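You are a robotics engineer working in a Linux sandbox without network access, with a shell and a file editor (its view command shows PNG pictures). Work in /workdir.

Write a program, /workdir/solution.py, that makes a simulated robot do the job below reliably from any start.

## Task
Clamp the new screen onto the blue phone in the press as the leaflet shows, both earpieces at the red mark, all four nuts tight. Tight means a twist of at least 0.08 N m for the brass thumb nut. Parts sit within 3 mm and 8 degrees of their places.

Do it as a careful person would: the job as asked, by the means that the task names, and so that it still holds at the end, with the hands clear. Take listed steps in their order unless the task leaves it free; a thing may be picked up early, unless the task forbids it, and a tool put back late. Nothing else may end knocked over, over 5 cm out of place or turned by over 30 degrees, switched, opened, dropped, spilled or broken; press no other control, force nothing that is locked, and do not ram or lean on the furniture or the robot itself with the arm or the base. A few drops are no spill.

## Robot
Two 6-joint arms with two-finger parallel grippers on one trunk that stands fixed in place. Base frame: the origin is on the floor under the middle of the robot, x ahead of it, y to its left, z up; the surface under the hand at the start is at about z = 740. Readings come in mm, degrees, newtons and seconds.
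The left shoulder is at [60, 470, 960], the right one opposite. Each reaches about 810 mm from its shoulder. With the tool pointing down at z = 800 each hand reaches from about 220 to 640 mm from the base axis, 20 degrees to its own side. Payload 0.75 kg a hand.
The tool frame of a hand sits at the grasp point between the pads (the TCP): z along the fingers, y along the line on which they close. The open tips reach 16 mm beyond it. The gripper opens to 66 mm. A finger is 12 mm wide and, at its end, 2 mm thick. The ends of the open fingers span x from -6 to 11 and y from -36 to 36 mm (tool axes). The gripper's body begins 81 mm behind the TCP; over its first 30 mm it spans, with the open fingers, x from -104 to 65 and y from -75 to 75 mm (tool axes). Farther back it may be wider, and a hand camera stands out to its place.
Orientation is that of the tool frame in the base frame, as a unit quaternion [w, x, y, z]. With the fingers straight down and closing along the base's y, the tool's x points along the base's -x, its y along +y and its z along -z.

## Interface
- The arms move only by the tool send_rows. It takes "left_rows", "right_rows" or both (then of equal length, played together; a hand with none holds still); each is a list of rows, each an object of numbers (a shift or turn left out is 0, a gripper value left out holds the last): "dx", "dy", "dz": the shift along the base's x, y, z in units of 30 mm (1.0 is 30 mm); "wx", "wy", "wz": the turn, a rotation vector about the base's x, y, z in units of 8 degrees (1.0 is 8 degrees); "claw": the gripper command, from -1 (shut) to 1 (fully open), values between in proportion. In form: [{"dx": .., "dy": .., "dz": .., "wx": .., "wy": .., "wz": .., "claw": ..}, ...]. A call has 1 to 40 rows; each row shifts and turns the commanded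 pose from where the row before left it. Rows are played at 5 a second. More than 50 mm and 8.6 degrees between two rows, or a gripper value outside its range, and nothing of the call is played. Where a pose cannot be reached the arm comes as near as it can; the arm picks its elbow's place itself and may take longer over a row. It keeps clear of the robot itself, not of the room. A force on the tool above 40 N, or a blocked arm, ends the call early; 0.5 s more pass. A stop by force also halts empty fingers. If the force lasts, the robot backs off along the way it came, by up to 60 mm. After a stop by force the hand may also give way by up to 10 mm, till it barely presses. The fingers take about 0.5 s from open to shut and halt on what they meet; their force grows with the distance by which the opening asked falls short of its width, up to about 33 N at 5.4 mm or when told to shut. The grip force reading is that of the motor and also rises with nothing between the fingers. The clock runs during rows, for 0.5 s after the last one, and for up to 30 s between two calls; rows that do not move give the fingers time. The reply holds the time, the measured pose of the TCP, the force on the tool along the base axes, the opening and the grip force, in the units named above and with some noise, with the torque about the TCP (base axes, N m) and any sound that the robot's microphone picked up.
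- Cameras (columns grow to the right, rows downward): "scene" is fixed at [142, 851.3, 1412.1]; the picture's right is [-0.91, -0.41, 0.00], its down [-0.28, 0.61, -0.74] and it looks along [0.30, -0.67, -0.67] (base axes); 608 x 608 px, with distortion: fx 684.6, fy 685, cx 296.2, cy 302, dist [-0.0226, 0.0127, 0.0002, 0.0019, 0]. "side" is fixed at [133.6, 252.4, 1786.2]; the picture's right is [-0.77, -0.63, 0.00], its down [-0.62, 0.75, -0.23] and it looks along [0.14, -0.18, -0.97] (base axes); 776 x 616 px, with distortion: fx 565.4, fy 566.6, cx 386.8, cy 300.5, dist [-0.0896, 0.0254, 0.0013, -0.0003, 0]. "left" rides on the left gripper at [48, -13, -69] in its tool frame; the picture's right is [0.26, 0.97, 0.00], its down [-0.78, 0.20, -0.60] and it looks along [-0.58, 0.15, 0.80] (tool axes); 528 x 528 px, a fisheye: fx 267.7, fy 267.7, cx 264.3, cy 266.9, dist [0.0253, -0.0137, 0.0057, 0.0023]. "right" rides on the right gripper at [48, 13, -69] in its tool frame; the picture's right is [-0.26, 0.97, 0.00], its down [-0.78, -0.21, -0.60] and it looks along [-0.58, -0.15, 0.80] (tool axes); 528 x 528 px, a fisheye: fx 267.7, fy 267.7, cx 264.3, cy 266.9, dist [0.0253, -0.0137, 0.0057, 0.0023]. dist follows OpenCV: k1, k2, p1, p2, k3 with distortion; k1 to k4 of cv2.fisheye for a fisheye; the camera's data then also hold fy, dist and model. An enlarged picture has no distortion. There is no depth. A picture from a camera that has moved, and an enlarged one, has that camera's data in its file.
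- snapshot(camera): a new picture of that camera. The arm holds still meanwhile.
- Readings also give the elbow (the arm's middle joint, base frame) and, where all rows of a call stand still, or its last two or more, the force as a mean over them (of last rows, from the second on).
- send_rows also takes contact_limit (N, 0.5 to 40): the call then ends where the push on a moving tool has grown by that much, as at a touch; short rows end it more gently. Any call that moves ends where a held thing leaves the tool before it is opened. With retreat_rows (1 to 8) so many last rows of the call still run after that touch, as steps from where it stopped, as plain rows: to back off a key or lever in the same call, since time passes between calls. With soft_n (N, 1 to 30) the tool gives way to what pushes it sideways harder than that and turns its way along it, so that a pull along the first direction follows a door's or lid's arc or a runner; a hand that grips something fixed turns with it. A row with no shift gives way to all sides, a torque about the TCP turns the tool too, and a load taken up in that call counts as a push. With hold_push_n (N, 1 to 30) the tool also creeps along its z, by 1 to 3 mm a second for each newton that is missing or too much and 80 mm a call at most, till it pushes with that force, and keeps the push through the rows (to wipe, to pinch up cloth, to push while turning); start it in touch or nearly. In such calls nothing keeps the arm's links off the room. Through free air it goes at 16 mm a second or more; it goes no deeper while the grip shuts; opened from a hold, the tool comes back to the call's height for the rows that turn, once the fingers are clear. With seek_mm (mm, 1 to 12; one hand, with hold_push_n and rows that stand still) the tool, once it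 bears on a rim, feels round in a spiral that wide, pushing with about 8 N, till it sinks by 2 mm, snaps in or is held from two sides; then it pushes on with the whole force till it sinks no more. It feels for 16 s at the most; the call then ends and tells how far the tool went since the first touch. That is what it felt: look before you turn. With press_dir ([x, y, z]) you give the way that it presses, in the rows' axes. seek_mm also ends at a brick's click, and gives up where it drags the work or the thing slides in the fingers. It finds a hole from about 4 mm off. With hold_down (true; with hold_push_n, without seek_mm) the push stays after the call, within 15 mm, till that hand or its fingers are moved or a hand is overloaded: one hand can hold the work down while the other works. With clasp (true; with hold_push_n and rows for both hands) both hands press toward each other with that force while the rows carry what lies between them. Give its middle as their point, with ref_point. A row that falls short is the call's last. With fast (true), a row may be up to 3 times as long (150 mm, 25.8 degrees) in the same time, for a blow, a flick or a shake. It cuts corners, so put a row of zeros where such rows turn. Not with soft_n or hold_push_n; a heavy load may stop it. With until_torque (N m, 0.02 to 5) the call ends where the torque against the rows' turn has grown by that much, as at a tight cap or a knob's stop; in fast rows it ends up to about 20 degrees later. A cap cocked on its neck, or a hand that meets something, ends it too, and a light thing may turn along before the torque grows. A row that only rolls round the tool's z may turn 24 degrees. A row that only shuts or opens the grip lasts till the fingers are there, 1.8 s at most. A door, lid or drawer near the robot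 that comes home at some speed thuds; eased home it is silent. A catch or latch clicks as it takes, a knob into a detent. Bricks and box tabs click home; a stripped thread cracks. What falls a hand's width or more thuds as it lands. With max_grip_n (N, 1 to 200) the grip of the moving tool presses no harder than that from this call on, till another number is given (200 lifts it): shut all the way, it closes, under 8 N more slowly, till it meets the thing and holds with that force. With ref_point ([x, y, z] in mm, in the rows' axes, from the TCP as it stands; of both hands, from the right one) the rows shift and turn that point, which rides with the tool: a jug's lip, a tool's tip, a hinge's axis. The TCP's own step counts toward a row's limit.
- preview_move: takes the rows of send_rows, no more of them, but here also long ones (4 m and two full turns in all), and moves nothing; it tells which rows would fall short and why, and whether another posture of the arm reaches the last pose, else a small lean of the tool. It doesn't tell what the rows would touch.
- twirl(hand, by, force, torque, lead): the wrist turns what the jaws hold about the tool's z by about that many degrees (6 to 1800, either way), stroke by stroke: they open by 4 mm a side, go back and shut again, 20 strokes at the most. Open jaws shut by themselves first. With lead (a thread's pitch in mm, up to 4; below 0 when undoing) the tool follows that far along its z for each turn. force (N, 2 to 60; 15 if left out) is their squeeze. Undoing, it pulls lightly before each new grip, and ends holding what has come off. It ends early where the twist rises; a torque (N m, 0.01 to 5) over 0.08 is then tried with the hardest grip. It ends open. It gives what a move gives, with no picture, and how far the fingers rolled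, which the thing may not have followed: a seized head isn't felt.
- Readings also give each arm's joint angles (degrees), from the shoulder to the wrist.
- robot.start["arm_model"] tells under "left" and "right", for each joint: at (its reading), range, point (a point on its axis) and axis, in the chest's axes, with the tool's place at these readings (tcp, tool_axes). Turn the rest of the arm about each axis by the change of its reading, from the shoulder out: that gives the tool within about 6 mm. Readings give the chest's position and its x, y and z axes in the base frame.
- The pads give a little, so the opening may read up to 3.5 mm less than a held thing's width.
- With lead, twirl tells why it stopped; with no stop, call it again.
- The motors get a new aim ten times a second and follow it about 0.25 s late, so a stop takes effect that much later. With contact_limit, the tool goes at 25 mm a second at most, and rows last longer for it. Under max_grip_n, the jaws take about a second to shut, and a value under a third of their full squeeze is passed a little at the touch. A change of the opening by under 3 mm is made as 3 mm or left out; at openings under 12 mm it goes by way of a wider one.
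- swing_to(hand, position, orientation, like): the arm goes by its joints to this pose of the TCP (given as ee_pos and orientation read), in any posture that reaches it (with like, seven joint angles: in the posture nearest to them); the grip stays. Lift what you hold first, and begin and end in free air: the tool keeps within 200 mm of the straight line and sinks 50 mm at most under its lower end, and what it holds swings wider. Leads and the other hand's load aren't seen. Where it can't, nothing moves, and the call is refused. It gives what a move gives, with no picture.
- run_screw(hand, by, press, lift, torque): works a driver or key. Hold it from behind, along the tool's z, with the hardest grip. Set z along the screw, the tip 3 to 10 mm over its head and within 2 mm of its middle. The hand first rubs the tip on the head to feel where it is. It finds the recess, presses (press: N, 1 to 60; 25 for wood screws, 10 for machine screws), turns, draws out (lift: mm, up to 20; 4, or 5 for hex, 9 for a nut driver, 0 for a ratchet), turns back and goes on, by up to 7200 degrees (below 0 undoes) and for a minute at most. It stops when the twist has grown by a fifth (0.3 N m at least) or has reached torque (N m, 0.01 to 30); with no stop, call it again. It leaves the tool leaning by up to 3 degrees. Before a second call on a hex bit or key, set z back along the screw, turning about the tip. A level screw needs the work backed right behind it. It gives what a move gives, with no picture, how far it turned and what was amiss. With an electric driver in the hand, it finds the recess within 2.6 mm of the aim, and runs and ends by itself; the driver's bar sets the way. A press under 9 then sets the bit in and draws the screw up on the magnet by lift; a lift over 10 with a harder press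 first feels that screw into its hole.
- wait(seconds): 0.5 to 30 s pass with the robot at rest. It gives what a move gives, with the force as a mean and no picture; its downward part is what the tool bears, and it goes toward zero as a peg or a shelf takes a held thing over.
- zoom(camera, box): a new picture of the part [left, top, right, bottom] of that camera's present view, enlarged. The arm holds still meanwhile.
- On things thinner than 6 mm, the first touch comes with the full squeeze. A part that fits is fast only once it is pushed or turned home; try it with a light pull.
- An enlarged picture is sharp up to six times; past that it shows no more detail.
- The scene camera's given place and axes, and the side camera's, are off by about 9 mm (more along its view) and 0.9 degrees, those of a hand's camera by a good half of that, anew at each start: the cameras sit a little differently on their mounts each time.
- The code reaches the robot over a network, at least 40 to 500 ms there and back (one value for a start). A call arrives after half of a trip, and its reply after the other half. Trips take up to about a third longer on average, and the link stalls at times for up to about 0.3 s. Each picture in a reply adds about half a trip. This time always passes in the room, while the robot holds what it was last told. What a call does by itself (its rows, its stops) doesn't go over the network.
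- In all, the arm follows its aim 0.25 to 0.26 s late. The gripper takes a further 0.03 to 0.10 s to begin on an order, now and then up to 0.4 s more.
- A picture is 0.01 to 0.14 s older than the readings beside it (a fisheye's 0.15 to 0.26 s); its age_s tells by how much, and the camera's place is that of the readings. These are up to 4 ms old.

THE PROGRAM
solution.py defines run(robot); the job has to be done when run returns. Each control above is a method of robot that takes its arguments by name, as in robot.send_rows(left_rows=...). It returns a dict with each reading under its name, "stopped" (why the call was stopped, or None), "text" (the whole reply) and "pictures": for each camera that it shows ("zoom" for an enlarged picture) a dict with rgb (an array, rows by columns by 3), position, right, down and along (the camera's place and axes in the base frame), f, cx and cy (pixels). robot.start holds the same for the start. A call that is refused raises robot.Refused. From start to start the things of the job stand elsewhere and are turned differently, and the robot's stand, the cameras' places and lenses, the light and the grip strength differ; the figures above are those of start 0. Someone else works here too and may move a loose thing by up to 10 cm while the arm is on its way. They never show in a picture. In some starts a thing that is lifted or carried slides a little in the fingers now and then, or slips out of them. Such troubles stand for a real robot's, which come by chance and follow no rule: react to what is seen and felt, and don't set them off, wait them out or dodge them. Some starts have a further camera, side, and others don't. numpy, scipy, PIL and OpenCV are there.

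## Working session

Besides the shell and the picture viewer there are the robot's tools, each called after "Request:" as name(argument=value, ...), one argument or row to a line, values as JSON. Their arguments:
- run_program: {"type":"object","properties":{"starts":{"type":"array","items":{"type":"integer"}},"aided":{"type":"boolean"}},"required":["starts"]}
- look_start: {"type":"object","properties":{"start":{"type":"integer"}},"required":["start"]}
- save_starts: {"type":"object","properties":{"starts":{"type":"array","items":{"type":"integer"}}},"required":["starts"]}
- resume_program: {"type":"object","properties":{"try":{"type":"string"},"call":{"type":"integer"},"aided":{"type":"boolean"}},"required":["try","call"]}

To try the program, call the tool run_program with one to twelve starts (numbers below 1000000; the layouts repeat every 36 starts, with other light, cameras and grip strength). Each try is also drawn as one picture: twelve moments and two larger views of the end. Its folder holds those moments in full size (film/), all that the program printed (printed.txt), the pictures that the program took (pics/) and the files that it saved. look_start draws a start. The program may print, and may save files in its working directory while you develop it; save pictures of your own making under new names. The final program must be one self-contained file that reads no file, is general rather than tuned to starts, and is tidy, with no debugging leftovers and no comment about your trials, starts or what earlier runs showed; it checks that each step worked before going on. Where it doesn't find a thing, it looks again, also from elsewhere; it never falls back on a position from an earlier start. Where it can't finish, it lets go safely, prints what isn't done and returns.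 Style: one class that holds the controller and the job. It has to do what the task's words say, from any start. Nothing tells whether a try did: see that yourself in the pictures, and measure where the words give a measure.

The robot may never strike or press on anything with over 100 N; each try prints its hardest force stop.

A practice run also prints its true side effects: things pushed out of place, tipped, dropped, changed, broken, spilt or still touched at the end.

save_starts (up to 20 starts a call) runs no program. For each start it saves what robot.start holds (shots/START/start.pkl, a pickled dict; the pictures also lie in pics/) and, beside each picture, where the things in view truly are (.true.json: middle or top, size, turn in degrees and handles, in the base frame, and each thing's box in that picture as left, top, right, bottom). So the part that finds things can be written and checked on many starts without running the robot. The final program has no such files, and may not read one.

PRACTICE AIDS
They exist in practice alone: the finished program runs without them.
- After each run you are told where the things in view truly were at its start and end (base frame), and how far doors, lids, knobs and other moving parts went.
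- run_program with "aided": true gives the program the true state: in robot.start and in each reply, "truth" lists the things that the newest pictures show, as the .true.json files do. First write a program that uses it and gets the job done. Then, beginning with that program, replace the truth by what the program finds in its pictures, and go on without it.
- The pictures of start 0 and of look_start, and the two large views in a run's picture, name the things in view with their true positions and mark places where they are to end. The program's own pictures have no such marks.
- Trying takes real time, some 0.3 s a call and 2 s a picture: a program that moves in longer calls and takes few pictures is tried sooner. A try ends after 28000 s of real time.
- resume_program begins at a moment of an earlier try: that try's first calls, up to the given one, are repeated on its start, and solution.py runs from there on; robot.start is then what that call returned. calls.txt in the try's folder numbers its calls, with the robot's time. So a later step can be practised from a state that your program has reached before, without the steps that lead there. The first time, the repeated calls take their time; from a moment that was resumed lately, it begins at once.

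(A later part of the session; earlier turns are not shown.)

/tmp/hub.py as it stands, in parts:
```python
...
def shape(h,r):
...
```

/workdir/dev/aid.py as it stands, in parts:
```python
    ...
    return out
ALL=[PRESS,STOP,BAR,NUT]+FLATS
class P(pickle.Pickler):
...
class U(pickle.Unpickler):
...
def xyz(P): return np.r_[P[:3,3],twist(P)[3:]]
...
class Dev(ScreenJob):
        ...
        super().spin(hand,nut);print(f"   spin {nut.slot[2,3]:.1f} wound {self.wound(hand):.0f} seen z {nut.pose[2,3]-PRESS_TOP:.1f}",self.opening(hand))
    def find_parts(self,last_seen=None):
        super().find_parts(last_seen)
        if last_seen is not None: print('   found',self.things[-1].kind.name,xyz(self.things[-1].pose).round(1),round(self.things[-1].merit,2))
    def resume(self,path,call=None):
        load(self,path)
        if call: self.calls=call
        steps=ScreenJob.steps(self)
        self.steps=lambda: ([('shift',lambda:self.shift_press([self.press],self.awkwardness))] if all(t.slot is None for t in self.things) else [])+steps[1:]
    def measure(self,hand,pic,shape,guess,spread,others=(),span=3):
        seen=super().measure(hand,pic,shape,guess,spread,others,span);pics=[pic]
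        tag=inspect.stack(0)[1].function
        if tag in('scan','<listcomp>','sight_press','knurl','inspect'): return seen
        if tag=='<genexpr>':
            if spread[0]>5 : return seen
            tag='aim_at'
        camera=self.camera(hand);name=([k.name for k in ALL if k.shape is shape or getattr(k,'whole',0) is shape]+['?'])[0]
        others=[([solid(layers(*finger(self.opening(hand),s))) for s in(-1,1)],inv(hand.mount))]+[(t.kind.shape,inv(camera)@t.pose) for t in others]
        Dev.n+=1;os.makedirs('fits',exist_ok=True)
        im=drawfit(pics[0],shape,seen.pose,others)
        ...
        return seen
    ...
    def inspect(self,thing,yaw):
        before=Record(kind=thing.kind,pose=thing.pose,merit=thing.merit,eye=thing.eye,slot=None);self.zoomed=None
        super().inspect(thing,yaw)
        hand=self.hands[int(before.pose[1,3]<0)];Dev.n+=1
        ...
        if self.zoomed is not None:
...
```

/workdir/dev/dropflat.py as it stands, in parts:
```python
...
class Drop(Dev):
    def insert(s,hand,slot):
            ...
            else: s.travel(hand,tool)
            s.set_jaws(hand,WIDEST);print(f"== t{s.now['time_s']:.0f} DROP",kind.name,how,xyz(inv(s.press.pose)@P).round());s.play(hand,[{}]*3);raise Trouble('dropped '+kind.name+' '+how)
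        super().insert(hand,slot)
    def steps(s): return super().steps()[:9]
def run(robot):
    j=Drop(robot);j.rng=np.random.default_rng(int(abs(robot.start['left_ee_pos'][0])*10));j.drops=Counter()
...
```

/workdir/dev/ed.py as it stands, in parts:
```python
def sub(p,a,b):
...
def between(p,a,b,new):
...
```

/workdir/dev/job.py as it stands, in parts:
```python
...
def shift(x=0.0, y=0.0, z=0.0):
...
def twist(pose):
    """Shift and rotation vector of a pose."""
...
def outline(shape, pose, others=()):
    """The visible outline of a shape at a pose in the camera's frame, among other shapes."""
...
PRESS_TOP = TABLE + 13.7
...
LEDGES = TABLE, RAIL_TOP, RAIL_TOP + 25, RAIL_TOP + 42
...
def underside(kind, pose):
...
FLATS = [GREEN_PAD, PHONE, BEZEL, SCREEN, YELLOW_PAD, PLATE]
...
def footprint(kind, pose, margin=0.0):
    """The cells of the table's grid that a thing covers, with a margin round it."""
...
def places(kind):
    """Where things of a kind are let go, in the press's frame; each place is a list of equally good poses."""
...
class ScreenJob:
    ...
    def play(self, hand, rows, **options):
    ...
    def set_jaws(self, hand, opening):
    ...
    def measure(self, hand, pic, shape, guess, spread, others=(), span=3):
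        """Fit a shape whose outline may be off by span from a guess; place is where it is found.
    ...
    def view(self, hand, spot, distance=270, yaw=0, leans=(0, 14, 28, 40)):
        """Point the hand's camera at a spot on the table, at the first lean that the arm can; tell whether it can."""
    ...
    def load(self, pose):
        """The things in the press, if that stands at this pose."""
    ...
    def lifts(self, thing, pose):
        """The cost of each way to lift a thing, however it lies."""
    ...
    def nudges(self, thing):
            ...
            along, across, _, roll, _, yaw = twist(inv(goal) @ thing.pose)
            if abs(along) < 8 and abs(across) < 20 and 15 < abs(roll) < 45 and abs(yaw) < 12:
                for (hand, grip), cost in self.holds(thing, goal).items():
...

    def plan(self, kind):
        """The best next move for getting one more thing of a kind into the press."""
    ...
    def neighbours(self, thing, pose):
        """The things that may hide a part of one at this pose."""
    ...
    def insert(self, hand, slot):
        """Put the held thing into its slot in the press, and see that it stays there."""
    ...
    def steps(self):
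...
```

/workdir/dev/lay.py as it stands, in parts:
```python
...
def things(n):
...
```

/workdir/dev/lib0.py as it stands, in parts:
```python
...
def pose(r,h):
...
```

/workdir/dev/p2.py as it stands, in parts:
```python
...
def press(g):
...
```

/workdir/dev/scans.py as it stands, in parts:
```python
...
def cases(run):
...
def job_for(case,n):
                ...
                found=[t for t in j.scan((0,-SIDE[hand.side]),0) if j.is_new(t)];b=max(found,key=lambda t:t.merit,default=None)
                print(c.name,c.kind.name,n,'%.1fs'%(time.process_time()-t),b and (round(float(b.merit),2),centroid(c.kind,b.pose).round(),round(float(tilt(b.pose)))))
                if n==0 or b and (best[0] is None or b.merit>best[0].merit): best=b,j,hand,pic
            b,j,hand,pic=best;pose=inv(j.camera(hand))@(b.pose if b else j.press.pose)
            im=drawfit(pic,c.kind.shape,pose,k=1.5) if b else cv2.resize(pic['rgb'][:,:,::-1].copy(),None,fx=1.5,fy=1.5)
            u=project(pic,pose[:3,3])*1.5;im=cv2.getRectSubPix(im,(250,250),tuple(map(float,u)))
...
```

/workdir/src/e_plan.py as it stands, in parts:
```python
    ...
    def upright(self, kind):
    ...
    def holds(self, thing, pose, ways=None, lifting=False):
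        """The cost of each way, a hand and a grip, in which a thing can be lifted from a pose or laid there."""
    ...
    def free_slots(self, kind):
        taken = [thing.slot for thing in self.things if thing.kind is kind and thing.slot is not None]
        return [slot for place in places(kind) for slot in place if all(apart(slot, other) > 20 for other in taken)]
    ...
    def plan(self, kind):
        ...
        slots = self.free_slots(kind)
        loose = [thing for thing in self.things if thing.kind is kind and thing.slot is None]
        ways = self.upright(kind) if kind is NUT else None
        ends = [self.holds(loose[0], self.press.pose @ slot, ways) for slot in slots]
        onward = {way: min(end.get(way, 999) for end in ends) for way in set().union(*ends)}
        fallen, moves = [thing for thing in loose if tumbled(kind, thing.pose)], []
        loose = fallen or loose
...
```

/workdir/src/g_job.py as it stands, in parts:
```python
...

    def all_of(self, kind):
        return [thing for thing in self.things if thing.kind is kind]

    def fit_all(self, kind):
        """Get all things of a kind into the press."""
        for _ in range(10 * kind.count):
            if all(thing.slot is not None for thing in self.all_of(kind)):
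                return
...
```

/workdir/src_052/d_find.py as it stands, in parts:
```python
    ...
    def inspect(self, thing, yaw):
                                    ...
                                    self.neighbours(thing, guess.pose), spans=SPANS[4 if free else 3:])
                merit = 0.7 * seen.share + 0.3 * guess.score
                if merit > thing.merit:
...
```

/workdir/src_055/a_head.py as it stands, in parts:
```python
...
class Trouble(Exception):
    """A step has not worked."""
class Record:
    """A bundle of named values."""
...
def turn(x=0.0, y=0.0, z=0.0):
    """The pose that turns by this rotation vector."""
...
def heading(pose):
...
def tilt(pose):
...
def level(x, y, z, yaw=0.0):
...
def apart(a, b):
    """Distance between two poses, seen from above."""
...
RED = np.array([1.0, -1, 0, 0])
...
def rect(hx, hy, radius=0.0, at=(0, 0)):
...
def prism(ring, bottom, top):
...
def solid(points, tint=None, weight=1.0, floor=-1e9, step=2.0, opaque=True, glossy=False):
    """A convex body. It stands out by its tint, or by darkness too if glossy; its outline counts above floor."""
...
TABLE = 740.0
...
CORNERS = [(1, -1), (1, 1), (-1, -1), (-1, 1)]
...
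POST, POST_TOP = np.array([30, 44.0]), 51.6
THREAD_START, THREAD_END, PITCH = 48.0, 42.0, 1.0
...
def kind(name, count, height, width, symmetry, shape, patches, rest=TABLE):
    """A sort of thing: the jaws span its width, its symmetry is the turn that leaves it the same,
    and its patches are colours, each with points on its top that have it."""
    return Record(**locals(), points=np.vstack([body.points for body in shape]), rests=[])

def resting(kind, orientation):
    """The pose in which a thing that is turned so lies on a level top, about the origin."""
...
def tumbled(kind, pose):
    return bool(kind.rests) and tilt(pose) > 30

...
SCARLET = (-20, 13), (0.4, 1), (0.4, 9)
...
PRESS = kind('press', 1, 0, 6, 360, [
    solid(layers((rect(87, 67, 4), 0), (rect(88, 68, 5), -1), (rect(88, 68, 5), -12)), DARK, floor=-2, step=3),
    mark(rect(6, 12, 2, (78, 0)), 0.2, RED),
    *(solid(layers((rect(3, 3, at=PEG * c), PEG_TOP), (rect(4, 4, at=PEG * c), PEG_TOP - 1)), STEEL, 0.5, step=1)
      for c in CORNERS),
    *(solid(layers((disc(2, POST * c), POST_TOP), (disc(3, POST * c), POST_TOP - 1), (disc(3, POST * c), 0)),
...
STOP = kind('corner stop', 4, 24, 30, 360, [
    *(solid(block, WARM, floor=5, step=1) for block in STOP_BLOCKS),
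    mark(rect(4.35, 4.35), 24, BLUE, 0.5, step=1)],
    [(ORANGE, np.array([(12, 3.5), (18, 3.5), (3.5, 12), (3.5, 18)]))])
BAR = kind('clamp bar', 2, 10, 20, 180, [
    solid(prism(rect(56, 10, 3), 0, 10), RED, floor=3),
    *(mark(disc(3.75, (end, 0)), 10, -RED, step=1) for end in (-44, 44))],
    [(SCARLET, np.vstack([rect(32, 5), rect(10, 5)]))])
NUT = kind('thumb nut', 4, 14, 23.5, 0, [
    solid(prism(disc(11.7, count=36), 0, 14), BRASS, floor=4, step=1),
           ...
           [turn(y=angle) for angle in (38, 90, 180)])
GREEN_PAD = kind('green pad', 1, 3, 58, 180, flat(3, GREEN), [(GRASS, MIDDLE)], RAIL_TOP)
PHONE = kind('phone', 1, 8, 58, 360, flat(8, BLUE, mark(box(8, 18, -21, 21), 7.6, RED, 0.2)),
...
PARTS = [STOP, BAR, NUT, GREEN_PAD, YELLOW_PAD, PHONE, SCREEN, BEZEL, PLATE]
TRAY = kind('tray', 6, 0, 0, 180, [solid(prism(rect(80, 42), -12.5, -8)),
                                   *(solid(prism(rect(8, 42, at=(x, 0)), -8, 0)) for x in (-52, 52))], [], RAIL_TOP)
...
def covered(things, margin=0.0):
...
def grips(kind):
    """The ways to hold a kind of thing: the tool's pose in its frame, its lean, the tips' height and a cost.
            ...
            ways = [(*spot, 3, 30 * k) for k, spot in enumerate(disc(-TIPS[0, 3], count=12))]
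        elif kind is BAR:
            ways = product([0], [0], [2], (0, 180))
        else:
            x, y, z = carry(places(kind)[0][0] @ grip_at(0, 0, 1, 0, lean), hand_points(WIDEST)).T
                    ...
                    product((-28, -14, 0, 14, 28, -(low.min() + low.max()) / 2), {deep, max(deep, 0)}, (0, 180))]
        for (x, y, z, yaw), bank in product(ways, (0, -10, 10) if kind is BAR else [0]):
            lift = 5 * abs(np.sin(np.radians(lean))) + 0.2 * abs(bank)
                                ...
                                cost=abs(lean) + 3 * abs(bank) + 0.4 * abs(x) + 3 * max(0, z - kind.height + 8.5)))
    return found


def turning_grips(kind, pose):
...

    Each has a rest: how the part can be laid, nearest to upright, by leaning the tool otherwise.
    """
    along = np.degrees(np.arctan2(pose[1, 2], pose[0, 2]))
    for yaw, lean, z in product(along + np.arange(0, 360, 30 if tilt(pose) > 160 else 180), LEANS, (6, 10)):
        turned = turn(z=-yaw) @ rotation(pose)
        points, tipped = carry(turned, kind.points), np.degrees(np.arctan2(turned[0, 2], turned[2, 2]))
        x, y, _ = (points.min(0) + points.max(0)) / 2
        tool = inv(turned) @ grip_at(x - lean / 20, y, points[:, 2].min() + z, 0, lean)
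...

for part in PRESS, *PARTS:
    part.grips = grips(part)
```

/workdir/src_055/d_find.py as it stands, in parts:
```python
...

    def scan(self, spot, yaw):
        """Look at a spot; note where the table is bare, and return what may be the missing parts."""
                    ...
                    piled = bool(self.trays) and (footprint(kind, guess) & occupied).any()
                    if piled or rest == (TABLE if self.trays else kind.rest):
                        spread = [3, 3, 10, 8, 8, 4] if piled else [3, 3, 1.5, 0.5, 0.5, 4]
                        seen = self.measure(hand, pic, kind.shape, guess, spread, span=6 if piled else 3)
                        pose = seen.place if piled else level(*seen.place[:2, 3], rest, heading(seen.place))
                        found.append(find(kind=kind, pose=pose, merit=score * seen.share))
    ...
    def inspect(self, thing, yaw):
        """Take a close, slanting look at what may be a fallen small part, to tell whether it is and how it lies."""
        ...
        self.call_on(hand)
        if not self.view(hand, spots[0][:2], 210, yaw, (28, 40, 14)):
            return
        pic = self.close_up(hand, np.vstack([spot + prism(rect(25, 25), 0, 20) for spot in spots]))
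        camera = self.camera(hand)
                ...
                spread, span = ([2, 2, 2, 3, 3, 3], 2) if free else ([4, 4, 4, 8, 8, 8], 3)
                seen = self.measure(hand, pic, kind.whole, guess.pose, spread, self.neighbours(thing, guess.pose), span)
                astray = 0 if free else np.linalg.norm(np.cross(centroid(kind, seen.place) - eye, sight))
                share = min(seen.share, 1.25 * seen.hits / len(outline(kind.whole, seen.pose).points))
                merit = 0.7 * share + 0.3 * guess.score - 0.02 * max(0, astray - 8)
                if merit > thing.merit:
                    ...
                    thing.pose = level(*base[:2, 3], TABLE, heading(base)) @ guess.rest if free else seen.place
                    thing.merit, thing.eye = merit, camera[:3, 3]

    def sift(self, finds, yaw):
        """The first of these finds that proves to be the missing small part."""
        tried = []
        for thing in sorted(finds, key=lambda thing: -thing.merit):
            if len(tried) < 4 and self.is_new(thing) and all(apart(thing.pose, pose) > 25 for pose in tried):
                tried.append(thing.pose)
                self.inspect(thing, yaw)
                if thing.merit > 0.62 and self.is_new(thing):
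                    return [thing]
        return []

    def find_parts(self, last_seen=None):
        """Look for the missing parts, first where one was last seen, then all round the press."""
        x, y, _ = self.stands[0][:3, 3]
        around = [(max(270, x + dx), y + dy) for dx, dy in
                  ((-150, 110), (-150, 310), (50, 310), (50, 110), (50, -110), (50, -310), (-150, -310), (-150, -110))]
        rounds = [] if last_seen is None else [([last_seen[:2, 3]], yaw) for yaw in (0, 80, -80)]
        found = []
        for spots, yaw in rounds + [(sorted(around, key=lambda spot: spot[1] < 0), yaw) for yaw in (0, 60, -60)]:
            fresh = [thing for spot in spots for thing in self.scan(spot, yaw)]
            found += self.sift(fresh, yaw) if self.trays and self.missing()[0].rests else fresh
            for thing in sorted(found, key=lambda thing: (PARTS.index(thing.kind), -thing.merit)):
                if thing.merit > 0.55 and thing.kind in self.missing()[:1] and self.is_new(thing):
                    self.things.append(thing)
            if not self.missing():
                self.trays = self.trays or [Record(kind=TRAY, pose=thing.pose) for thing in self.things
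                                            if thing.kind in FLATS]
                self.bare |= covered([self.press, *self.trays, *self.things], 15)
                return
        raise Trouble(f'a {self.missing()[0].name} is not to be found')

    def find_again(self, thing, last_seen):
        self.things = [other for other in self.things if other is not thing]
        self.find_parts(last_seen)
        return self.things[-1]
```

```bash
cd /workdir; cp -r src src_056; PYTHONPATH=dev python3 - <<'E'
from ed import *
between('d_find.py','''                    if piled or rest == (TABLE if self.trays else kind.rest):''','''        return found

    def is_new''','''                    if piled or rest == (TABLE if self.trays else kind.rest):
                        seen = self.measure_fallen(hand, pic, kind, guess, piled)
                        found.append(find(kind=kind, pose=seen.place, merit=score * seen.share))
''')
sub('d_find.py','''    def scan(self, spot, yaw):''','''    def measure_fallen(self, hand, pic, kind, guess, piled):
        """Fit a part from a level guess; on other things it may slant, and a fallen bar may stand on its edge."""
        spread, span = ([3, 3, 10, 8, 8, 4], 6) if piled else ([3, 3, 1.5, 0.5, 0.5, 4], 3)
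        guesses = [guess @ turn(x=roll) for roll in ((0, -25, 25) if piled and not kind.rests else [0])]
        fits = [self.measure(hand, pic, kind.shape, guess, spread, span=span) for guess in guesses]
        if not piled:
            fits[0].place = level(*fits[0].place[:2, 3], guess[2, 3], heading(fits[0].place))
        if self.trays and kind is BAR:
            fits.append(self.measure(hand, pic, BAR.whole, guess @ resting(BAR, turn(x=90)), spread, span=9))
        return max(fits, key=lambda seen: seen.share)

    def scan(self, spot, yaw):''')
sub('a_head.py','''    return Record(**locals(), points=np.vstack([body.points for body in shape]), rests=[])''','''    return Record(**locals(), points=np.vstack([body.points for body in shape]), whole=shape, rests=[])''')
sub('a_head.py','''GREEN_PAD = kind(''','''BAR.whole = [solid(BAR.shape[0].points, RED)]
GREEN_PAD = kind(''')
E
sed -n 1,50p src/d_find.py; python3 dev/build.py; time python3 dev/scans.py $(ls runs | grep 056_) > /tmp/scans1.txt; diff <(sed 's/ [0-9.]*s / /' /tmp/scans0.txt) <(sed 's/ [0-9.]*s / /' /tmp/scans1.txt) | grep '^[<>]' | cut -c1-100
```

```text
    # ------------------------------------------------------------------ finding

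    def missing(self):
        return [kind for kind in PARTS if sum(thing.kind is kind for thing in self.things) < kind.count]

    def measure_fallen(self, hand, pic, kind, guess, piled):
        """Fit a part from a level guess; on other things it may slant, and a fallen bar may stand on its edge."""
        spread, span = ([3, 3, 10, 8, 8, 4], 6) if piled else ([3, 3, 1.5, 0.5, 0.5, 4], 3)
        guesses = [guess @ turn(x=roll) for roll in ((0, -25, 25) if piled and not kind.rests else [0])]
        fits = [self.measure(hand, pic, kind.shape, guess, spread, span=span) for guess in guesses]
        if not piled:
            fits[0].place = level(*fits[0].place[:2, 3], guess[2, 3], heading(fits[0].place))
        if self.trays and kind is BAR:
            fits.append(self.measure(hand, pic, BAR.whole, guess @ resting(BAR, turn(x=90)), spread, span=9))
        return max(fits, key=lambda seen: seen.share)

    def scan(self, spot, yaw):
        """Look at a spot; note where the table is bare, and return what may be the missing parts."""
        hand = self.hands[int(spot[1] < 0)]
        self.call_on(hand)
        if not self.view(hand, spot, yaw=yaw):
            return []
        pic, camera, found = self.look(hand), self.camera(hand), []
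        find = partial(Record, slot=None, eye=camera[:3, 3])
        near = np.linalg.norm(GRID - camera[:3, 3], axis=2) < 400
        self.bare |= near & coloured(top_view(pic, camera, GRID), BARE)
        occupied = covered([self.press, *self.trays, *self.things])
        for kind in self.missing():
            if self.trays and kind.rests:
                found += [find(kind=kind, pose=pose, merit=score)
                          for score, pose in blobs(pic, camera, kind, self.all_of(kind))]
            for rest in LEDGES[:3] if self.trays else (kind.rest,):
                for score, guess in search(pic, camera, kind, rest, 2 if kind in FLATS else 1.5):
                    piled = bool(self.trays) and (footprint(kind, guess) & occupied).any()
                    if piled or rest == (TABLE if self.trays else kind.rest):
                        seen = self.measure_fallen(hand, pic, kind, guess, piled)
                        found.append(find(kind=kind, pose=seen.place, merit=score * seen.share))
        return found

    def is_new(self, thing):
        """Whether a find is none of the known things; only a part that has fallen lies on others."""
        if not self.trays:
            return (footprint(thing.kind, thing.pose) & covered([self.press, *self.things])).sum() <= 5
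        sight = unit(thing.pose[:3, 3] - thing.eye)
        return thing.pose[2, 3] > TABLE - 4 and all(
            np.linalg.norm(np.cross(other.pose[:3, 3] - thing.eye, sight)) > 14
            for other in self.things if other.slot is None or other.kind not in FLATS)

    def inspect(self, thing, yaw):
        """Take a close, slanting look at what may be a fallen small part, to tell whether it is and how it lies."""
< start115 t865 phone 0 (0.79, array([411.,  12., 765.]), 2)
> start115 t865 phone 0 (0.8, array([411.,  12., 764.]), 3)
< start115 t865 phone 0 (0.79, array([411.,  12., 765.]), 2)
> start115 t865 phone 0 (0.8, array([411.,  12., 764.]), 3)
< start120 t755 green pad 0 (0.95, array([398.,  18., 767.]), 25)
> start120 t755 green pad 0 (0.95, array([398.,  17., 767.]), 26)
< start120 t755 green pad 3 (0.52, array([410.,   3., 747.]), 26)
> start120 t755 green pad 3 (0.56, array([400.,   6., 757.]), 35)
< start120 t1213 bezel 1 (0.21, array([453.,  46., 744.]), 10)
> start120 t1213 bezel 1 (0.23, array([496., 150., 744.]), 2)
< start120 t1444 screen 2 (0.14, array([466.,  -0., 774.]), 16)
> start120 t1444 screen 2 (0.14, array([462.,  -4., 775.]), 26)
< start120 t1806 pressure plate 0 (0.77, array([417., -75., 749.]), 1)
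> start120 t1806 pressure plate 0 (0.78, array([415., -80., 753.]), 23)
< start120 t1806 pressure plate 2 (0.28, array([ 672., -134.,  746.]), 0)
> start120 t1806 pressure plate 2 (0.38, array([ 493., -214.,  784.]), 18)
< start13 t745 green pad 0 (0.89, array([410.,  10., 771.]), 32)
> start13 t745 green pad 0 (0.92, array([410.,   9., 771.]), 34)
< start13 t860 green pad 0 (0.89, array([408.,  -1., 768.]), 29)
< start13 t914 green pad 0 (0.91, array([408.,  -2., 768.]), 30)
> start13 t860 green pad 0 (0.89, array([408.,  -1., 768.]), 28)
> start13 t914 green pad 0 (0.91, array([408.,  -2., 768.]), 31)
< start13 t1057 phone 0 (0.67, array([410.,  -8., 773.]), 21)
> start13 t1057 phone 0 (0.67, array([410.,  -8., 773.]), 22)
< start13 t1057 phone 0 (0.67, array([410.,  -8., 773.]), 21)
> start13 t1057 phone 0 (0.67, array([410.,  -8., 773.]), 22)
< start37 t759 green pad 0 (0.68, array([379.,  38., 746.]), 20)
> start37 t759 green pad 0 (0.94, array([366.,  39., 768.]), 27)
< start37 t881 green pad 0 (0.9, array([366.,  39., 768.]), 26)
< start37 t881 green pad 1 (0.75, array([378.,  38., 750.]), 21)
> start37 t881 green pad 0 (0.95, array([366.,  39., 768.]), 27)
> start37 t881 green pad 1 (0.94, array([366.,  39., 768.]), 27)
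< start46 t643 green pad 0 (0.8, array([389.,  15., 758.]), 20)
> start46 t643 green pad 0 (0.94, array([381.,  12., 767.]), 28)
< start47 t556 green pad 1 (0.08, array([454., 211., 756.]), 1)
> start47 t556 green pad 1 (0.46, array([457., 209., 747.]), 28)
< start47 t556 green pad 3 (0.35, array([471., 195., 741.]), 15)
< start53 t733 green pad 0 (0.81, array([404., 110., 756.]), 19)
> start47 t556 green pad 3 (0.35, array([469., 195., 740.]), 19)
> start53 t733 green pad 0 (0.93, array([395., 107., 767.]), 28)
< start53 t1070 bezel 2 (0.21, array([609., 298., 744.]), 1)
< start53 t1070 bezel 3 (0.18, array([608., 299., 744.]), 3)
> start53 t1070 bezel 2 (0.21, array([609., 298., 744.]), 2)
> start53 t1070 bezel 3 (0.21, array([608., 298., 744.]), 5)
< start53 t1326 screen 0 (0.92, array([421., 102., 767.]), 0)
> start53 t1326 screen 0 (0.92, array([421., 102., 767.]), 1)
< start53 t1630 yellow pad 0 (0.97, array([396., 105., 776.]), 9)
> start53 t1630 yellow pad 0 (0.98, array([396., 105., 775.]), 10)
< start53 t1886 clamp bar 0 (0.3, array([420., 121., 745.]), 2)
> start53 t1886 clamp bar 0 (0.61, array([423., 114., 766.]), 81)
< start53 t1886 clamp bar 3 (0.17, array([411., 104., 759.]), 6)
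< start53 t1886 clamp bar 0 (0.3, array([420., 121., 745.]), 2)
> start53 t1886 clamp bar 3 (0.42, array([415., 106., 794.]), 93)
> start53 t1886 clamp bar 0 (0.61, array([423., 114., 766.]), 81)
< start53 t1886 clamp bar 3 (0.17, array([411., 104., 759.]), 6)
> start53 t1886 clamp bar 3 (0.42, array([415., 106., 794.]), 93)
real	1m32.146s
user	1m30.787s
sys	0m1.033s
```

```bash
cd /workdir; PYTHONPATH=dev python3 - <<'E'
from ed import *
between('d_find.py','''    def measure_fallen(self''','''    def scan(self, spot, yaw):''','''    def measure_fallen(self, hand, pic, thing, shape, guess, spread, span):
        """Measure a part among its neighbours; only a little of its outline is excused for being hidden."""
        seen = self.measure(hand, pic, shape, guess, spread, self.neighbours(thing, guess), span)
        seen.share = min(seen.share, 1.25 * seen.hits / len(outline(shape, seen.pose).points))
        return seen

    def refine(self, hand, pic, thing, piled):
        """Fit a part that is found lying level; on other things it may slant, and a fallen bar may stand on edge."""
        kind, guess = thing.kind, thing.pose
        if piled:
            fits = [self.measure_fallen(hand, pic, thing, kind.shape, guess @ turn(x=roll), [3, 3, 10, 8, 8, 4], 6)
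                    for roll in ([0] if kind.rests else [0, -25, 25])]
        else:
            fits = [self.measure(hand, pic, kind.shape, guess, [3, 3, 1.5, 0.5, 0.5, 4])]
            fits[0].place = level(*fits[0].place[:2, 3], guess[2, 3], heading(fits[0].place))
        if self.trays and kind is BAR:
            on_edge = guess @ resting(BAR, turn(x=90))
            fits.append(self.measure_fallen(hand, pic, thing, BAR.whole, on_edge, [5, 5, 3, 3, 3, 4], 9))
        best = max(fits, key=lambda seen: seen.share)
        thing.pose, thing.merit = best.place, thing.merit * best.share
        return thing

''')
between('d_find.py','''            for rest in LEDGES[:3] if self.trays else (kind.rest,):''','''        return found

    def is_new''','''            for rest in (*LEDGES[:3], PRESS_TOP + places(kind)[0][0][2, 3]) if self.trays else [kind.rest]:
                for score, guess in search(pic, camera, kind, rest, 2 if kind in FLATS else 1.5):
                    piled = bool(self.trays) and (footprint(kind, guess) & occupied).any()
                    if piled or rest == (TABLE if self.trays else kind.rest):
                        found.append(self.refine(hand, pic, find(kind=kind, pose=guess, merit=score), piled))
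''')
sub('d_find.py','''                seen = self.measure(hand, pic, kind.whole, guess.pose, spread, self.neighbours(thing, guess.pose), span)
''','''                seen = self.measure_fallen(hand, pic, thing, kind.whole, guess.pose, spread, span)
''')
sub('d_find.py','''                share = min(seen.share, 1.25 * seen.hits / len(outline(kind.whole, seen.pose).points))
                merit = 0.7 * share + 0.3''','''                merit = 0.7 * seen.share + 0.3''')
E
sed -i "s/if tag in('scan',/if tag in('scan','refine','measure_fallen',/" dev/aid.py
python3 dev/build.py; time python3 dev/scans.py $(ls runs | grep 056_) > /tmp/scans2.txt; grep -v None /tmp/scans2.txt | cut -c6- | sed 's/array//;s/\. *,/,/g;s/  */ /g' | awk '{printf "%s | ", $0} NR%3==0{print ""}' | head -50
```

```text
115 t699 green pad 0 1.1s (0.95, ([408, 4, 768.]), 26) | 115 t865 phone 0 1.4s (0.85, ([411, 12, 764.]), 3) | 115 t865 phone 0 1.4s (0.85, ([411, 12, 764.]), 3) | 
120 t508 green pad 0 1.2s (0.99, ([396, 13, 766.]), 10) | 120 t669 green pad 0 1.2s (1.0, ([396, 13, 766.]), 10) | 120 t755 green pad 0 1.2s (0.98, ([398, 17, 767.]), 26) | 
120 t755 green pad 1 0.6s (0.27, ([400, 19, 754.]), 2) | 120 t755 green pad 3 0.8s (0.48, ([400, 19, 769.]), 26) | 120 t966 phone 0 1.3s (0.88, ([400, 12, 764.]), 2) | 
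120 t1213 bezel 0 1.5s (0.87, ([399, 18, 772.]), 13) | 120 t1213 bezel 1 1.1s (0.23, ([496, 150, 744.]), 2) | 120 t1213 bezel 2 1.4s (0.34, ([393, 69, 783.]), 18) | 
120 t1213 bezel 3 0.8s (0.23, ([691, 126, 742.]), 0) | 120 t1444 screen 0 2.3s (0.97, ([423, 14, 774.]), 14) | 120 t1444 screen 1 1.7s (0.2, ([461, -50, 770.]), 1) | 
120 t1444 screen 2 1.2s (0.15, ([462, -6, 782.]), 28) | 120 t1444 screen 3 1.6s (0.15, ([338, -38, 777.]), 7) | 120 t1674 yellow pad 0 1.0s (0.73, ([ 442, -117, 750.]), 1) | 
120 t1806 pressure plate 0 1.4s (0.74, ([415, -80, 753.]), 23) | 120 t1806 pressure plate 1 0.6s (0.31, ([ 402, -546, 746.]), 0) | 120 t1806 pressure plate 2 0.8s (0.38, ([ 493, -214, 784.]), 18) | 
120 t1806 pressure plate 3 0.6s (0.32, ([ 401, -554, 746.]), 0) | 13 t745 green pad 0 1.3s (0.94, ([410, 10, 771.]), 33) | 13 t860 green pad 0 1.2s (0.95, ([408, -1, 768.]), 29) | 
13 t914 green pad 0 1.3s (0.96, ([408, -1, 769.]), 28) | 13 t950 green pad 0 1.2s (0.97, ([407, 7, 768.]), 25) | 13 t1057 phone 0 1.5s (0.69, ([410, -8, 773.]), 22) | 
13 t1057 phone 0 1.3s (0.69, ([410, -8, 773.]), 22) | 37 t759 green pad 0 1.2s (0.97, ([366, 40, 768.]), 25) | 37 t881 green pad 0 1.2s (0.98, ([366, 39, 768.]), 27) | 
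37 t881 green pad 1 1.3s (0.97, ([366, 39, 768.]), 26) | 4 t597 green pad 0 0.8s (0.27, ([459, 228, 758.]), 1) | 4 t597 green pad 1 0.8s (0.34, ([462, 228, 754.]), 1) | 
46 t568 green pad 0 0.9s (0.57, ([459, 208, 753.]), 2) | 46 t606 green pad 0 0.9s (0.6, ([460, 207, 754.]), 1) | 46 t643 green pad 0 1.2s (0.97, ([381, 12, 767.]), 27) | 
46 t788 phone 0 1.4s (0.82, ([385, 2, 765.]), 4) | 46 t914 bezel 0 1.4s (0.96, ([410, 52, 761.]), 11) | 46 t914 bezel 1 0.7s (0.12, ([588, 194, 767.]), 3) | 
46 t914 bezel 2 1.1s (0.33, ([413, 53, 764.]), 11) | 47 t251 clamp bar 0 2.2s (0.84, ([309, 197, 754.]), 91) | 47 t556 green pad 0 0.8s (0.62, ([458, 217, 750.]), 35) | 
47 t556 green pad 1 0.6s (0.24, ([453, 210, 767.]), 24) | 47 t556 green pad 3 0.6s (0.15, ([469, 196, 739.]), 19) | 53 t733 green pad 0 1.1s (0.96, ([395, 108, 767.]), 26) | 
53 t872 phone 0 1.2s (0.4, ([510, 246, 748.]), 5) | 53 t946 phone 0 1.4s (0.84, ([399, 100, 763.]), 1) | 53 t1070 bezel 0 1.6s (0.85, ([397, 94, 772.]), 12) | 
53 t1070 bezel 1 0.6s (0.16, ([797, 306, 742.]), 0) | 53 t1070 bezel 2 0.8s (0.21, ([609, 298, 744.]), 2) | 53 t1070 bezel 3 1.1s (0.21, ([608, 298, 744.]), 5) | 
53 t1190 bezel 0 1.6s (0.77, ([398, 87, 773.]), 15) | 53 t1326 screen 0 1.9s (0.96, ([421, 102, 767.]), 1) | 53 t1326 screen 2 2.1s (0.98, ([419, 102, 766.]), 1) | 
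53 t1584 yellow pad 0 1.2s (0.99, ([396, 105, 775.]), 9) | 53 t1630 yellow pad 0 1.1s (0.99, ([396, 105, 775.]), 10) | 53 t1786 pressure plate 0 1.3s (1.0, ([396, 92, 780.]), 5) | 
53 t1886 clamp bar 0 2.4s (0.42, ([418, 107, 789.]), 88) | 53 t1886 clamp bar 3 1.5s (0.41, ([415, 109, 796.]), 96) | 53 t1886 clamp bar 0 2.4s (0.42, ([418, 107, 789.]), 88) | 
53 t1886 clamp bar 3 1.5s (0.41, ([415, 109, 796.]), 96) | 
real	2m1.436s
user	2m1.006s
sys	0m0.649s
```

```bash
cd /workdir; PYTHONPATH=dev python3 - <<'E'
from ed import *
sub('a_head.py','''BAR.whole = [solid(BAR.shape[0].points, RED)]
''','')
sub('a_head.py','''NUT = kind('thumb nut\'''','''BAR_ON_EDGE = kind(BAR.name, 2, 20, 10, 180, [solid(prism(rect(56, 5), 0, 20), RED, floor=5)],
                   [(SCARLET, np.vstack([rect(45, 2), rect(15, 2)]))])
NUT = kind('thumb nut\'''')
sub('a_head.py','''    return bool(kind.rests) and tilt(pose) > 30''','''    return kind is BAR_ON_EDGE or bool(kind.rests) and tilt(pose) > 30''')
sub('a_head.py','''        elif kind is BAR:
            ways = product([0], [0], [2], (0, 180))
''','''        elif kind.name == BAR.name:
            ways = product((0, -25, 25) if kind is BAR_ON_EDGE else [0], [0], [kind.height - 8], (0, 180))
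''')
sub('a_head.py','''(0, -10, 10) if kind is BAR else [0]):''','''(0, -10, 10) if kind.name == BAR.name else [0]):''')
sub('a_head.py','''for part in PRESS, *PARTS:
    part.grips = grips(part)
''','''for part in PRESS, BAR_ON_EDGE, *PARTS:
    part.grips = grips(part)
''')
sub('a_head.py','''    Each has a rest: how the part can be laid, nearest to upright, by leaning the tool otherwise.
    """
''','''    Each has a rest: how the part can be laid, nearest to upright, by leaning the tool otherwise.
    A bar is laid at such a slant that it tips over.
    """
    if kind is BAR_ON_EDGE:
        yield from (Record(**vars(grip), rest=resting(kind, turn(x=38))) for grip in kind.grips)
        return
''')
between('d_find.py','''    def missing(self):''','''    def measure_fallen(self''','''    def all_of(self, kind):
        return [thing for thing in self.things if thing.kind.name == kind.name]

    def missing(self):
        return [kind for kind in PARTS if len(self.all_of(kind)) < kind.count]

''')
sub('g_job.py','''    def all_of(self, kind):
        return [thing for thing in self.things if thing.kind is kind]

''','')
between('d_find.py','''    def refine(self''','''    def scan(self, spot, yaw):''','''    def refine(self, hand, pic, thing, piled):
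        """Fit a part that is found as if it lay level; on other things it may slant."""
        kind, guess = thing.kind, thing.pose
        if piled:
            seen = max((self.measure_fallen(hand, pic, thing, kind.shape, guess @ turn(x=roll), [3, 3, 10, 8, 8, 4], 6)
                        for roll in ([0] if kind.rests else [0, -25, 25])), key=lambda seen: seen.share)
        else:
            seen = self.measure(hand, pic, kind.shape, guess, [3, 3, 1.5, 0.5, 0.5, 4])
            seen.place = level(*seen.place[:2, 3], guess[2, 3], heading(seen.place))
        thing.pose, thing.merit = seen.place, thing.merit * seen.share
        return thing

''')
sub('d_find.py','''        for kind in self.missing():
            if self.trays and kind.rests:''','''        for kind in self.missing() + [BAR_ON_EDGE] * bool(self.trays and BAR in self.missing()):
            if self.trays and kind.rests:''')
between('d_find.py','''    def sift(self''','''    def find_again(self''','''    def sift(self, finds, yaw):
        """The first of these finds that proves, at a closer look, to be the missing part."""
        tried = []
        for thing in sorted(finds, key=lambda thing: -thing.merit):
            if len(tried) < 4 and self.is_new(thing) and all(apart(thing.pose, pose) > 25 for pose in tried):
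                tried.append(thing.pose)
                closer = [self.inspect(thing, yaw)] if thing.kind.rests else self.scan(thing.pose[:2, 3], yaw)
                proven = [find for find in closer
                          if find.merit > 0.62 and apart(find.pose, thing.pose) < 40 and self.is_new(find)]
                if proven:
                    return proven
        return []

    def find_parts(self, last_seen=None):
        """Look for the missing parts, first where one was last seen, then all round the press."""
        x, y, _ = self.stands[0][:3, 3]
        around = [(max(270, x + dx), y + dy) for dx, dy in
                  ((-150, 110), (-150, 310), (50, 310), (50, 110), (50, -110), (50, -310), (-150, -310), (-150, -110))]
        rounds = [] if last_seen is None else [([last_seen[:2, 3]], yaw) for yaw in (0, 80, -80)]
        found = []
        for spots, yaw in rounds + [(sorted(around, key=lambda spot: spot[1] < 0), yaw) for yaw in (0, 60, -60)]:
            fresh = [thing for spot in spots for thing in self.scan(spot, yaw)]
            found += self.sift(fresh, yaw) if self.trays else fresh
            for kind in self.missing():
                for thing in sorted(found, key=lambda thing: -thing.merit):
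                    wanted = self.missing()[:1] == [kind] and thing.kind.name == kind.name
                    if wanted and thing.merit > 0.55 and self.is_new(thing):
                        self.things.append(thing)
            if not self.missing():
                self.trays = self.trays or [Record(kind=TRAY, pose=thing.pose) for thing in self.things
                                            if thing.kind in FLATS]
                self.bare |= covered([self.press, *self.trays, *self.things], 15)
                return
        raise Trouble(f'a {self.missing()[0].name} is not to be found')

''')
sub('d_find.py','''        if not self.view(hand, spots[0][:2], 210, yaw, (28, 40, 14)):
            return
''','''        if not self.view(hand, spots[0][:2], 210, yaw, (28, 40, 14)):
            return thing
''')
sub('d_find.py','''                    thing.merit, thing.eye = merit, camera[:3, 3]
''','''                    thing.merit, thing.eye = merit, camera[:3, 3]
        return thing
''')
sub('e_plan.py','''        loose = [thing for thing in self.things if thing.kind is kind and thing.slot is None]
        ways = self.upright(kind) if kind is NUT else None
        ends = [self.holds(loose[0], self.press.pose @ slot, ways) for slot in slots]
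''','''        loose = [thing for thing in self.all_of(kind) if thing.slot is None]
        ways = self.upright(kind) if kind is NUT else None
        ends = [self.holds(loose[0], self.press.pose @ slot, ways) for slot in slots]
''')
sub('e_plan.py','''if tumbled(kind, thing.pose)], []''','''if tumbled(thing.kind, thing.pose)], []''')
sub('e_plan.py','''        taken = [thing.slot for thing in self.things if thing.kind is kind and thing.slot is not None]''','''        taken = [thing.slot for thing in self.all_of(kind) if thing.slot is not None]''')
E
grep -n "def places" -A 10 src/a_head.py
```

```text
628:def places(kind):
629-    """Where things of a kind are let go, in the press's frame; each place is a list of equally good poses."""
630-    if kind is STOP:
631-        return [[level(*PEG * corner, 0, yaw)] for corner, yaw in zip(CORNERS, (90, 180, 0, -90))]
632-    below = list(takewhile(lambda other: other is not kind, [*FLATS, BAR]))
633-    height = THREAD_START if kind is NUT else max(3, sum(other.height for other in below) - (len(below) > 1))
634-    spots = POST * CORNERS if kind is NUT else [(POST[0], 0), (-POST[0], 0)] if kind is BAR else [(0, 0)]
635-    yaws = range(90 * (kind is BAR), 360, kind.symmetry or 60)
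636-    return [[level(*spot, height, yaw) for yaw in yaws] for spot in spots]
637-
638-
```

```bash
cd /workdir; PYTHONPATH=dev python3 - <<'E'
from ed import *
between('a_head.py','''    below = list(takewhile(''','''    return [[level(*spot, height''','''    below, across = list(takewhile(lambda other: other.name != kind.name, [*FLATS, BAR])), kind.name == BAR.name
    height = THREAD_START if kind is NUT else max(3, sum(other.height for other in below) - (len(below) > 1))
    spots = POST * CORNERS if kind is NUT else [(POST[0], 0), (-POST[0], 0)] if across else [(0, 0)]
    yaws = range(90 * across, 360, kind.symmetry or 60)
''')
s=open('src/d_find.py').read();i=s.index('    def sift(self')
open('src/d_find.py','w').write(s[:i]+'''    def sift(self, finds, yaw):
        """The first of these finds that proves, at a closer look, to be the missing part."""
        tried = []
        for thing in sorted(finds, key=lambda thing: -thing.merit):
            if len(tried) < 4 and self.is_new(thing) and all(apart(thing.pose, pose) > 25 for pose in tried):
                tried.append(thing.pose)
                closer = [self.inspect(thing, yaw)] if thing.kind.rests else self.scan(thing.pose[:2, 3], yaw)
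                for find in sorted(closer, key=lambda find: -find.merit):
                    if find.merit > 0.62 and apart(find.pose, thing.pose) < 40 and self.is_new(find):
                        return find
        return None

    def rounds(self):
        """Rounds of looks at the table about the press: the spots, and how the hand is turned."""
        x, y, _ = self.stands[0][:3, 3]
        spots = [(max(270, x + dx), y + dy) for dx, dy in
                 ((-150, 110), (-150, 310), (50, 310), (50, 110), (50, -110), (50, -310), (-150, -310), (-150, -110))]
        return [(sorted(spots, key=lambda spot: spot[1] < 0), yaw) for yaw in (0, 60, -60)]

    def find_parts(self):
        found = []
        for spots, yaw in self.rounds():
            found += [thing for spot in spots for thing in self.scan(spot, yaw)]
            for thing in sorted(found, key=lambda thing: (PARTS.index(thing.kind), -thing.merit)):
                if thing.merit > 0.55 and thing.kind in self.missing()[:1] and self.is_new(thing):
                    self.things.append(thing)
            if not self.missing():
                self.trays = [Record(kind=TRAY, pose=thing.pose) for thing in self.things if thing.kind in FLATS]
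                self.bare |= covered([self.press, *self.trays, *self.things], 15)
                return
        raise Trouble(f'a {self.missing()[0].name} is not to be found')

    def find_again(self, thing, last_seen):
        """Look for a part that is lost, first where it was last seen, then all round the press."""
        self.things = [other for other in self.things if other is not thing]
        for spots, yaw in [([last_seen[:2, 3]], yaw) for yaw in (0, 80, -80)] + self.rounds():
            found = self.sift([find for spot in spots for find in self.scan(spot, yaw)], yaw)
            if found:
                self.things.append(found)
                self.bare |= covered([found], 15)
                return found
        raise Trouble(f'the {thing.kind.name} is not to be found')
''')
s=open('dev/aid.py').read()
a=s.index('    def find_parts(self,last_seen');b=s.index('    def resume(')
s=s[:a]+'''    def find_again(self,thing,last_seen):
        f=super().find_again(thing,last_seen)
        print('   found',f.kind.name,xyz(f.pose)[:3].round(1),'tilt %.0f'%tilt(f.pose),'EDGE'*(f.kind is BAR_ON_EDGE),round(f.merit,2),f"t{self.now['time_s']:.0f}");return f
'''+s[b:]
s=s.replace("ALL=[PRESS,STOP,BAR,NUT]+FLATS","ALL=[PRESS,STOP,BAR,NUT]+FLATS+[BAR_ON_EDGE]").replace("        self.zoomed=None\n    def close_up","        self.zoomed=None;return thing\n    def close_up")
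open('dev/aid.py','w').write(s)
E
sed -i 's/drawfit(pic,c.kind.shape,pose/drawfit(pic,b.kind.shape,pose/; s/round(float(tilt(b.pose)))))/round(float(tilt(b.pose))),b.kind is BAR_ON_EDGE))/' dev/scans.py
python3 dev/build.py; python3 dev/scans.py 056_start47 056_start53 | grep bar
```

```text
start47 t251 clamp bar 0 3.1s (0.81, array([304., 201., 747.]), 5, False)
start53 t1886 clamp bar 0 4.0s (0.99, array([416., 106., 788.]), 10, True)
start53 t1886 clamp bar 1 2.7s (0.26, array([408., 151., 784.]), 3, True)
start53 t1886 clamp bar 2 2.1s None
start53 t1886 clamp bar 3 3.4s (0.89, array([411., 121., 791.]), 12, True)
start53 t1886 clamp bar 0 4.2s (0.99, array([416., 106., 788.]), 10, True)
start53 t1886 clamp bar 1 2.7s (0.26, array([408., 151., 784.]), 3, True)
start53 t1886 clamp bar 2 2.1s None
start53 t1886 clamp bar 3 3.2s (0.89, array([411., 121., 791.]), 12, True)
```

```bash
cd /workdir; cat > dev/fallplan.py <<'E'
import sys;sys.path.insert(0,'/workdir/dev')
from scans import *
cache_='/tmp/fallen.pkl'
if not os.path.exists(cache_):
    L=[]
    for run in sorted(r for r in os.listdir('/workdir/runs') if r.startswith('056_')):
        for c in cases(run):
            j,hand,pic=job_for(c,0);found=[t for t in j.scan((0,-SIDE[hand.side]),0) if j.is_new(t)];b=max(found,key=lambda t:t.merit,default=None)
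            if b: L.append((c,b))
    P(open(cache_,'wb')).dump(L)
for c,b in U(open(cache_,'rb')).load():
    j=job_for(c,0)[0];j.things.append(b);t=time.process_time()
    try:
        m=j.plan(c.kind);r=f'{m.step.__name__} {m.way[0].side} {m.way[1].style} x={getattr(m.way[1],"point",[0])[0]:.0f} cost {m.cost:.0f} {m.thing.kind.name}'
    except Trouble as e: r='NO WAY lifts %d'%len(j.lifts(b,b.pose))
    print(c.name,c.kind.name,twist(inv(j.press.pose)@b.pose)[:3].round(),'tilt %.0f'%tilt(b.pose),r,'%.0fs'%(time.process_time()-t))
E
rm -f /tmp/fallen.pkl; time python3 dev/fallplan.py
```

```text
start115 t699 green pad [-0. -9. 13.] tilt 26 nudge left None x=0 cost 15 green pad 3s
start115 t865 phone [-0.  0.  6.] tilt 3 fit_in left (0, 180, 0, 0) x=2 cost 53 phone 1s
start115 t865 phone [-0.  0.  6.] tilt 3 fit_in left (0, 180, 0, 0) x=2 cost 53 phone 1s
start120 t508 green pad [-3.  0. 11.] tilt 10 lay_aside left (-6.5, 180, -7, 0) x=-0 cost 123 green pad 6s
start120 t669 green pad [-3.  1. 11.] tilt 10 lay_aside left (-6.5, 180, -7, 0) x=-0 cost 125 green pad 6s
start120 t755 green pad [-1.  6. 12.] tilt 26 nudge left None x=0 cost 15 green pad 4s
start120 t966 phone [-1. -0.  6.] tilt 2 fit_in left (-1.5, 180, 0, 0) x=2 cost 50 phone 1s
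start120 t1213 bezel [-1.  6. 17.] tilt 13 fit_in right (-6.5, 0, 0, 0) x=-1 cost 50 bezel 3s
start120 t1444 screen [-1.  6. 18.] tilt 14 fit_in right (-6.5, 0, 0, 0) x=-1 cost 54 screen 1s
start120 t1674 yellow pad [  62. -121.   -7.] tilt 1 fit_in right (-3.5, 0, 0, 0) x=0 cost 30 yellow pad 3s
start120 t1806 pressure plate [ 31. -86.  -7.] tilt 23 NO WAY lifts 0 2s
start13 t745 green pad [ 4. 11. 16.] tilt 33 nudge right None x=0 cost 17 green pad 3s
start13 t860 green pad [ 2.  0. 13.] tilt 29 nudge right None x=0 cost 17 green pad 3s
start13 t914 green pad [ 1. -0. 14.] tilt 28 nudge left None x=0 cost 18 green pad 3s
start13 t950 green pad [-0.  8. 13.] tilt 25 nudge right None x=0 cost 77 green pad 3s
start13 t1057 phone [ 0. -9. 15.] tilt 22 nudge right None x=0 cost 17 phone 2s
start13 t1057 phone [ 0. -9. 15.] tilt 22 nudge right None x=0 cost 17 phone 2s
start37 t759 green pad [  1. -10.  12.] tilt 25 nudge left None x=0 cost 15 green pad 4s
start37 t881 green pad [ 1. -9. 13.] tilt 27 nudge left None x=0 cost 15 green pad 4s
start4 t597 green pad [  7. 228.   3.] tilt 1 fit_in left (-6.5, 180, 0, 0) x=2 cost 46 green pad 3s
start46 t568 green pad [110. 190.  -2.] tilt 2 lay_aside left (-6.5, 180, 0, 0) x=-28 cost 122 green pad 5s
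start46 t606 green pad [111. 188.  -2.] tilt 1 lay_aside left (-6.5, 0, 0, 0) x=-28 cost 126 green pad 5s
start46 t643 green pad [ 1. 11. 12.] tilt 27 nudge left None x=0 cost 15 green pad 5s
start46 t788 phone [ 0. -1.  7.] tilt 4 fit_in left (0, 180, 0, 0) x=2 cost 52 phone 2s
start46 t914 bezel [36. 44.  6.] tilt 11 fit_in left (0, 0, 0, 0) x=-1 cost 79 bezel 3s
start47 t251 clamp bar [-143.  136.  -15.] tilt 5 fit_in left (2, 180, 0, 0) x=0 cost 23 clamp bar 1s
start47 t556 green pad [ 96. 188.  -5.] tilt 35 NO WAY lifts 0 3s
start53 t733 green pad [ 1.  9. 12.] tilt 26 nudge left None x=0 cost 15 green pad 4s
start53 t872 phone [132. 130. -10.] tilt 5 fit_in left (-1.5, 0, 0, 0) x=-2 cost 26 phone 1s
start53 t946 phone [ 1. -0.  5.] tilt 1 fit_in left (-1.5, 180, 0, 0) x=2 cost 45 phone 1s
start53 t1070 bezel [ 0. -6. 17.] tilt 12 fit_in left (-6.5, 180, 0, 0) x=1 cost 33 bezel 3s
start53 t1190 bezel [  0. -13.  18.] tilt 15 nudge left None x=0 cost 3 bezel 4s
start53 t1326 screen [ 0. -1. 11.] tilt 1 fit_in left (-6.5, 180, 0, 0) x=1 cost 24 screen 1s
start53 t1584 yellow pad [ 1.  6. 19.] tilt 9 fit_in left (-3.5, 180, 0, 0) x=-0 cost 18 yellow pad 3s
start53 t1630 yellow pad [ 1.  6. 19.] tilt 10 fit_in left (-3.5, 180, 0, 0) x=-0 cost 18 yellow pad 3s
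start53 t1786 pressure plate [-2. -9. 20.] tilt 5 fit_in left (0.5, 0, 0, 0) x=0 cost 16 pressure plate 1s
start53 t1886 clamp bar [22.  4. 26.] tilt 10 lay_aside left (12, 180, 0, 0) x=0 cost 12 clamp bar 59s
start53 t1886 clamp bar [22.  4. 26.] tilt 10 lay_aside left (12, 180, 0, 0) x=0 cost 12 clamp bar 57s
real	4m34.208s
user	4m34.038s
sys	0m0.296s
```

```bash
cd /workdir; PYTHONPATH=dev python3 - <<'E'
from ed import *
sub('e_plan.py','''abs(along) < 8 and abs(across) < 20 and''','''abs(along) < 8 and 3 < abs(across) < 20 and''')
sub('d_find.py','''key=lambda seen: seen.share)
        else:''','''key=lambda seen: seen.share)
            seen.place = shift(z=np.clip(TABLE - underside(kind, seen.place), 0, 5)) @ seen.place
        else:''')
s=open('dev/dropflat.py').read()
s=s.replace("s.play(hand,[{}]*3);raise","s.set_jaws(hand,2);raise").replace("    def steps(s): return super().steps()[:9]\n","")
open('dev/dropflat.py','w').write(s)
E
python3 dev/build.py; rm /tmp/fallen.pkl; sed -i "s/if r.startswith('056_')/if r.startswith(sys.argv[1])/" dev/fallplan.py; python3 dev/fallplan.py 056_start120 | tail -1; awk 'length>120' dev/job.py; cp dev/dropflat.py solution.py
```

```text
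start120 t1806 pressure plate [ 31. -86.  -2.] tilt 23 fit_in right (0.5, 180, 0, 0) x=-0 cost 28 pressure plate 2s
```

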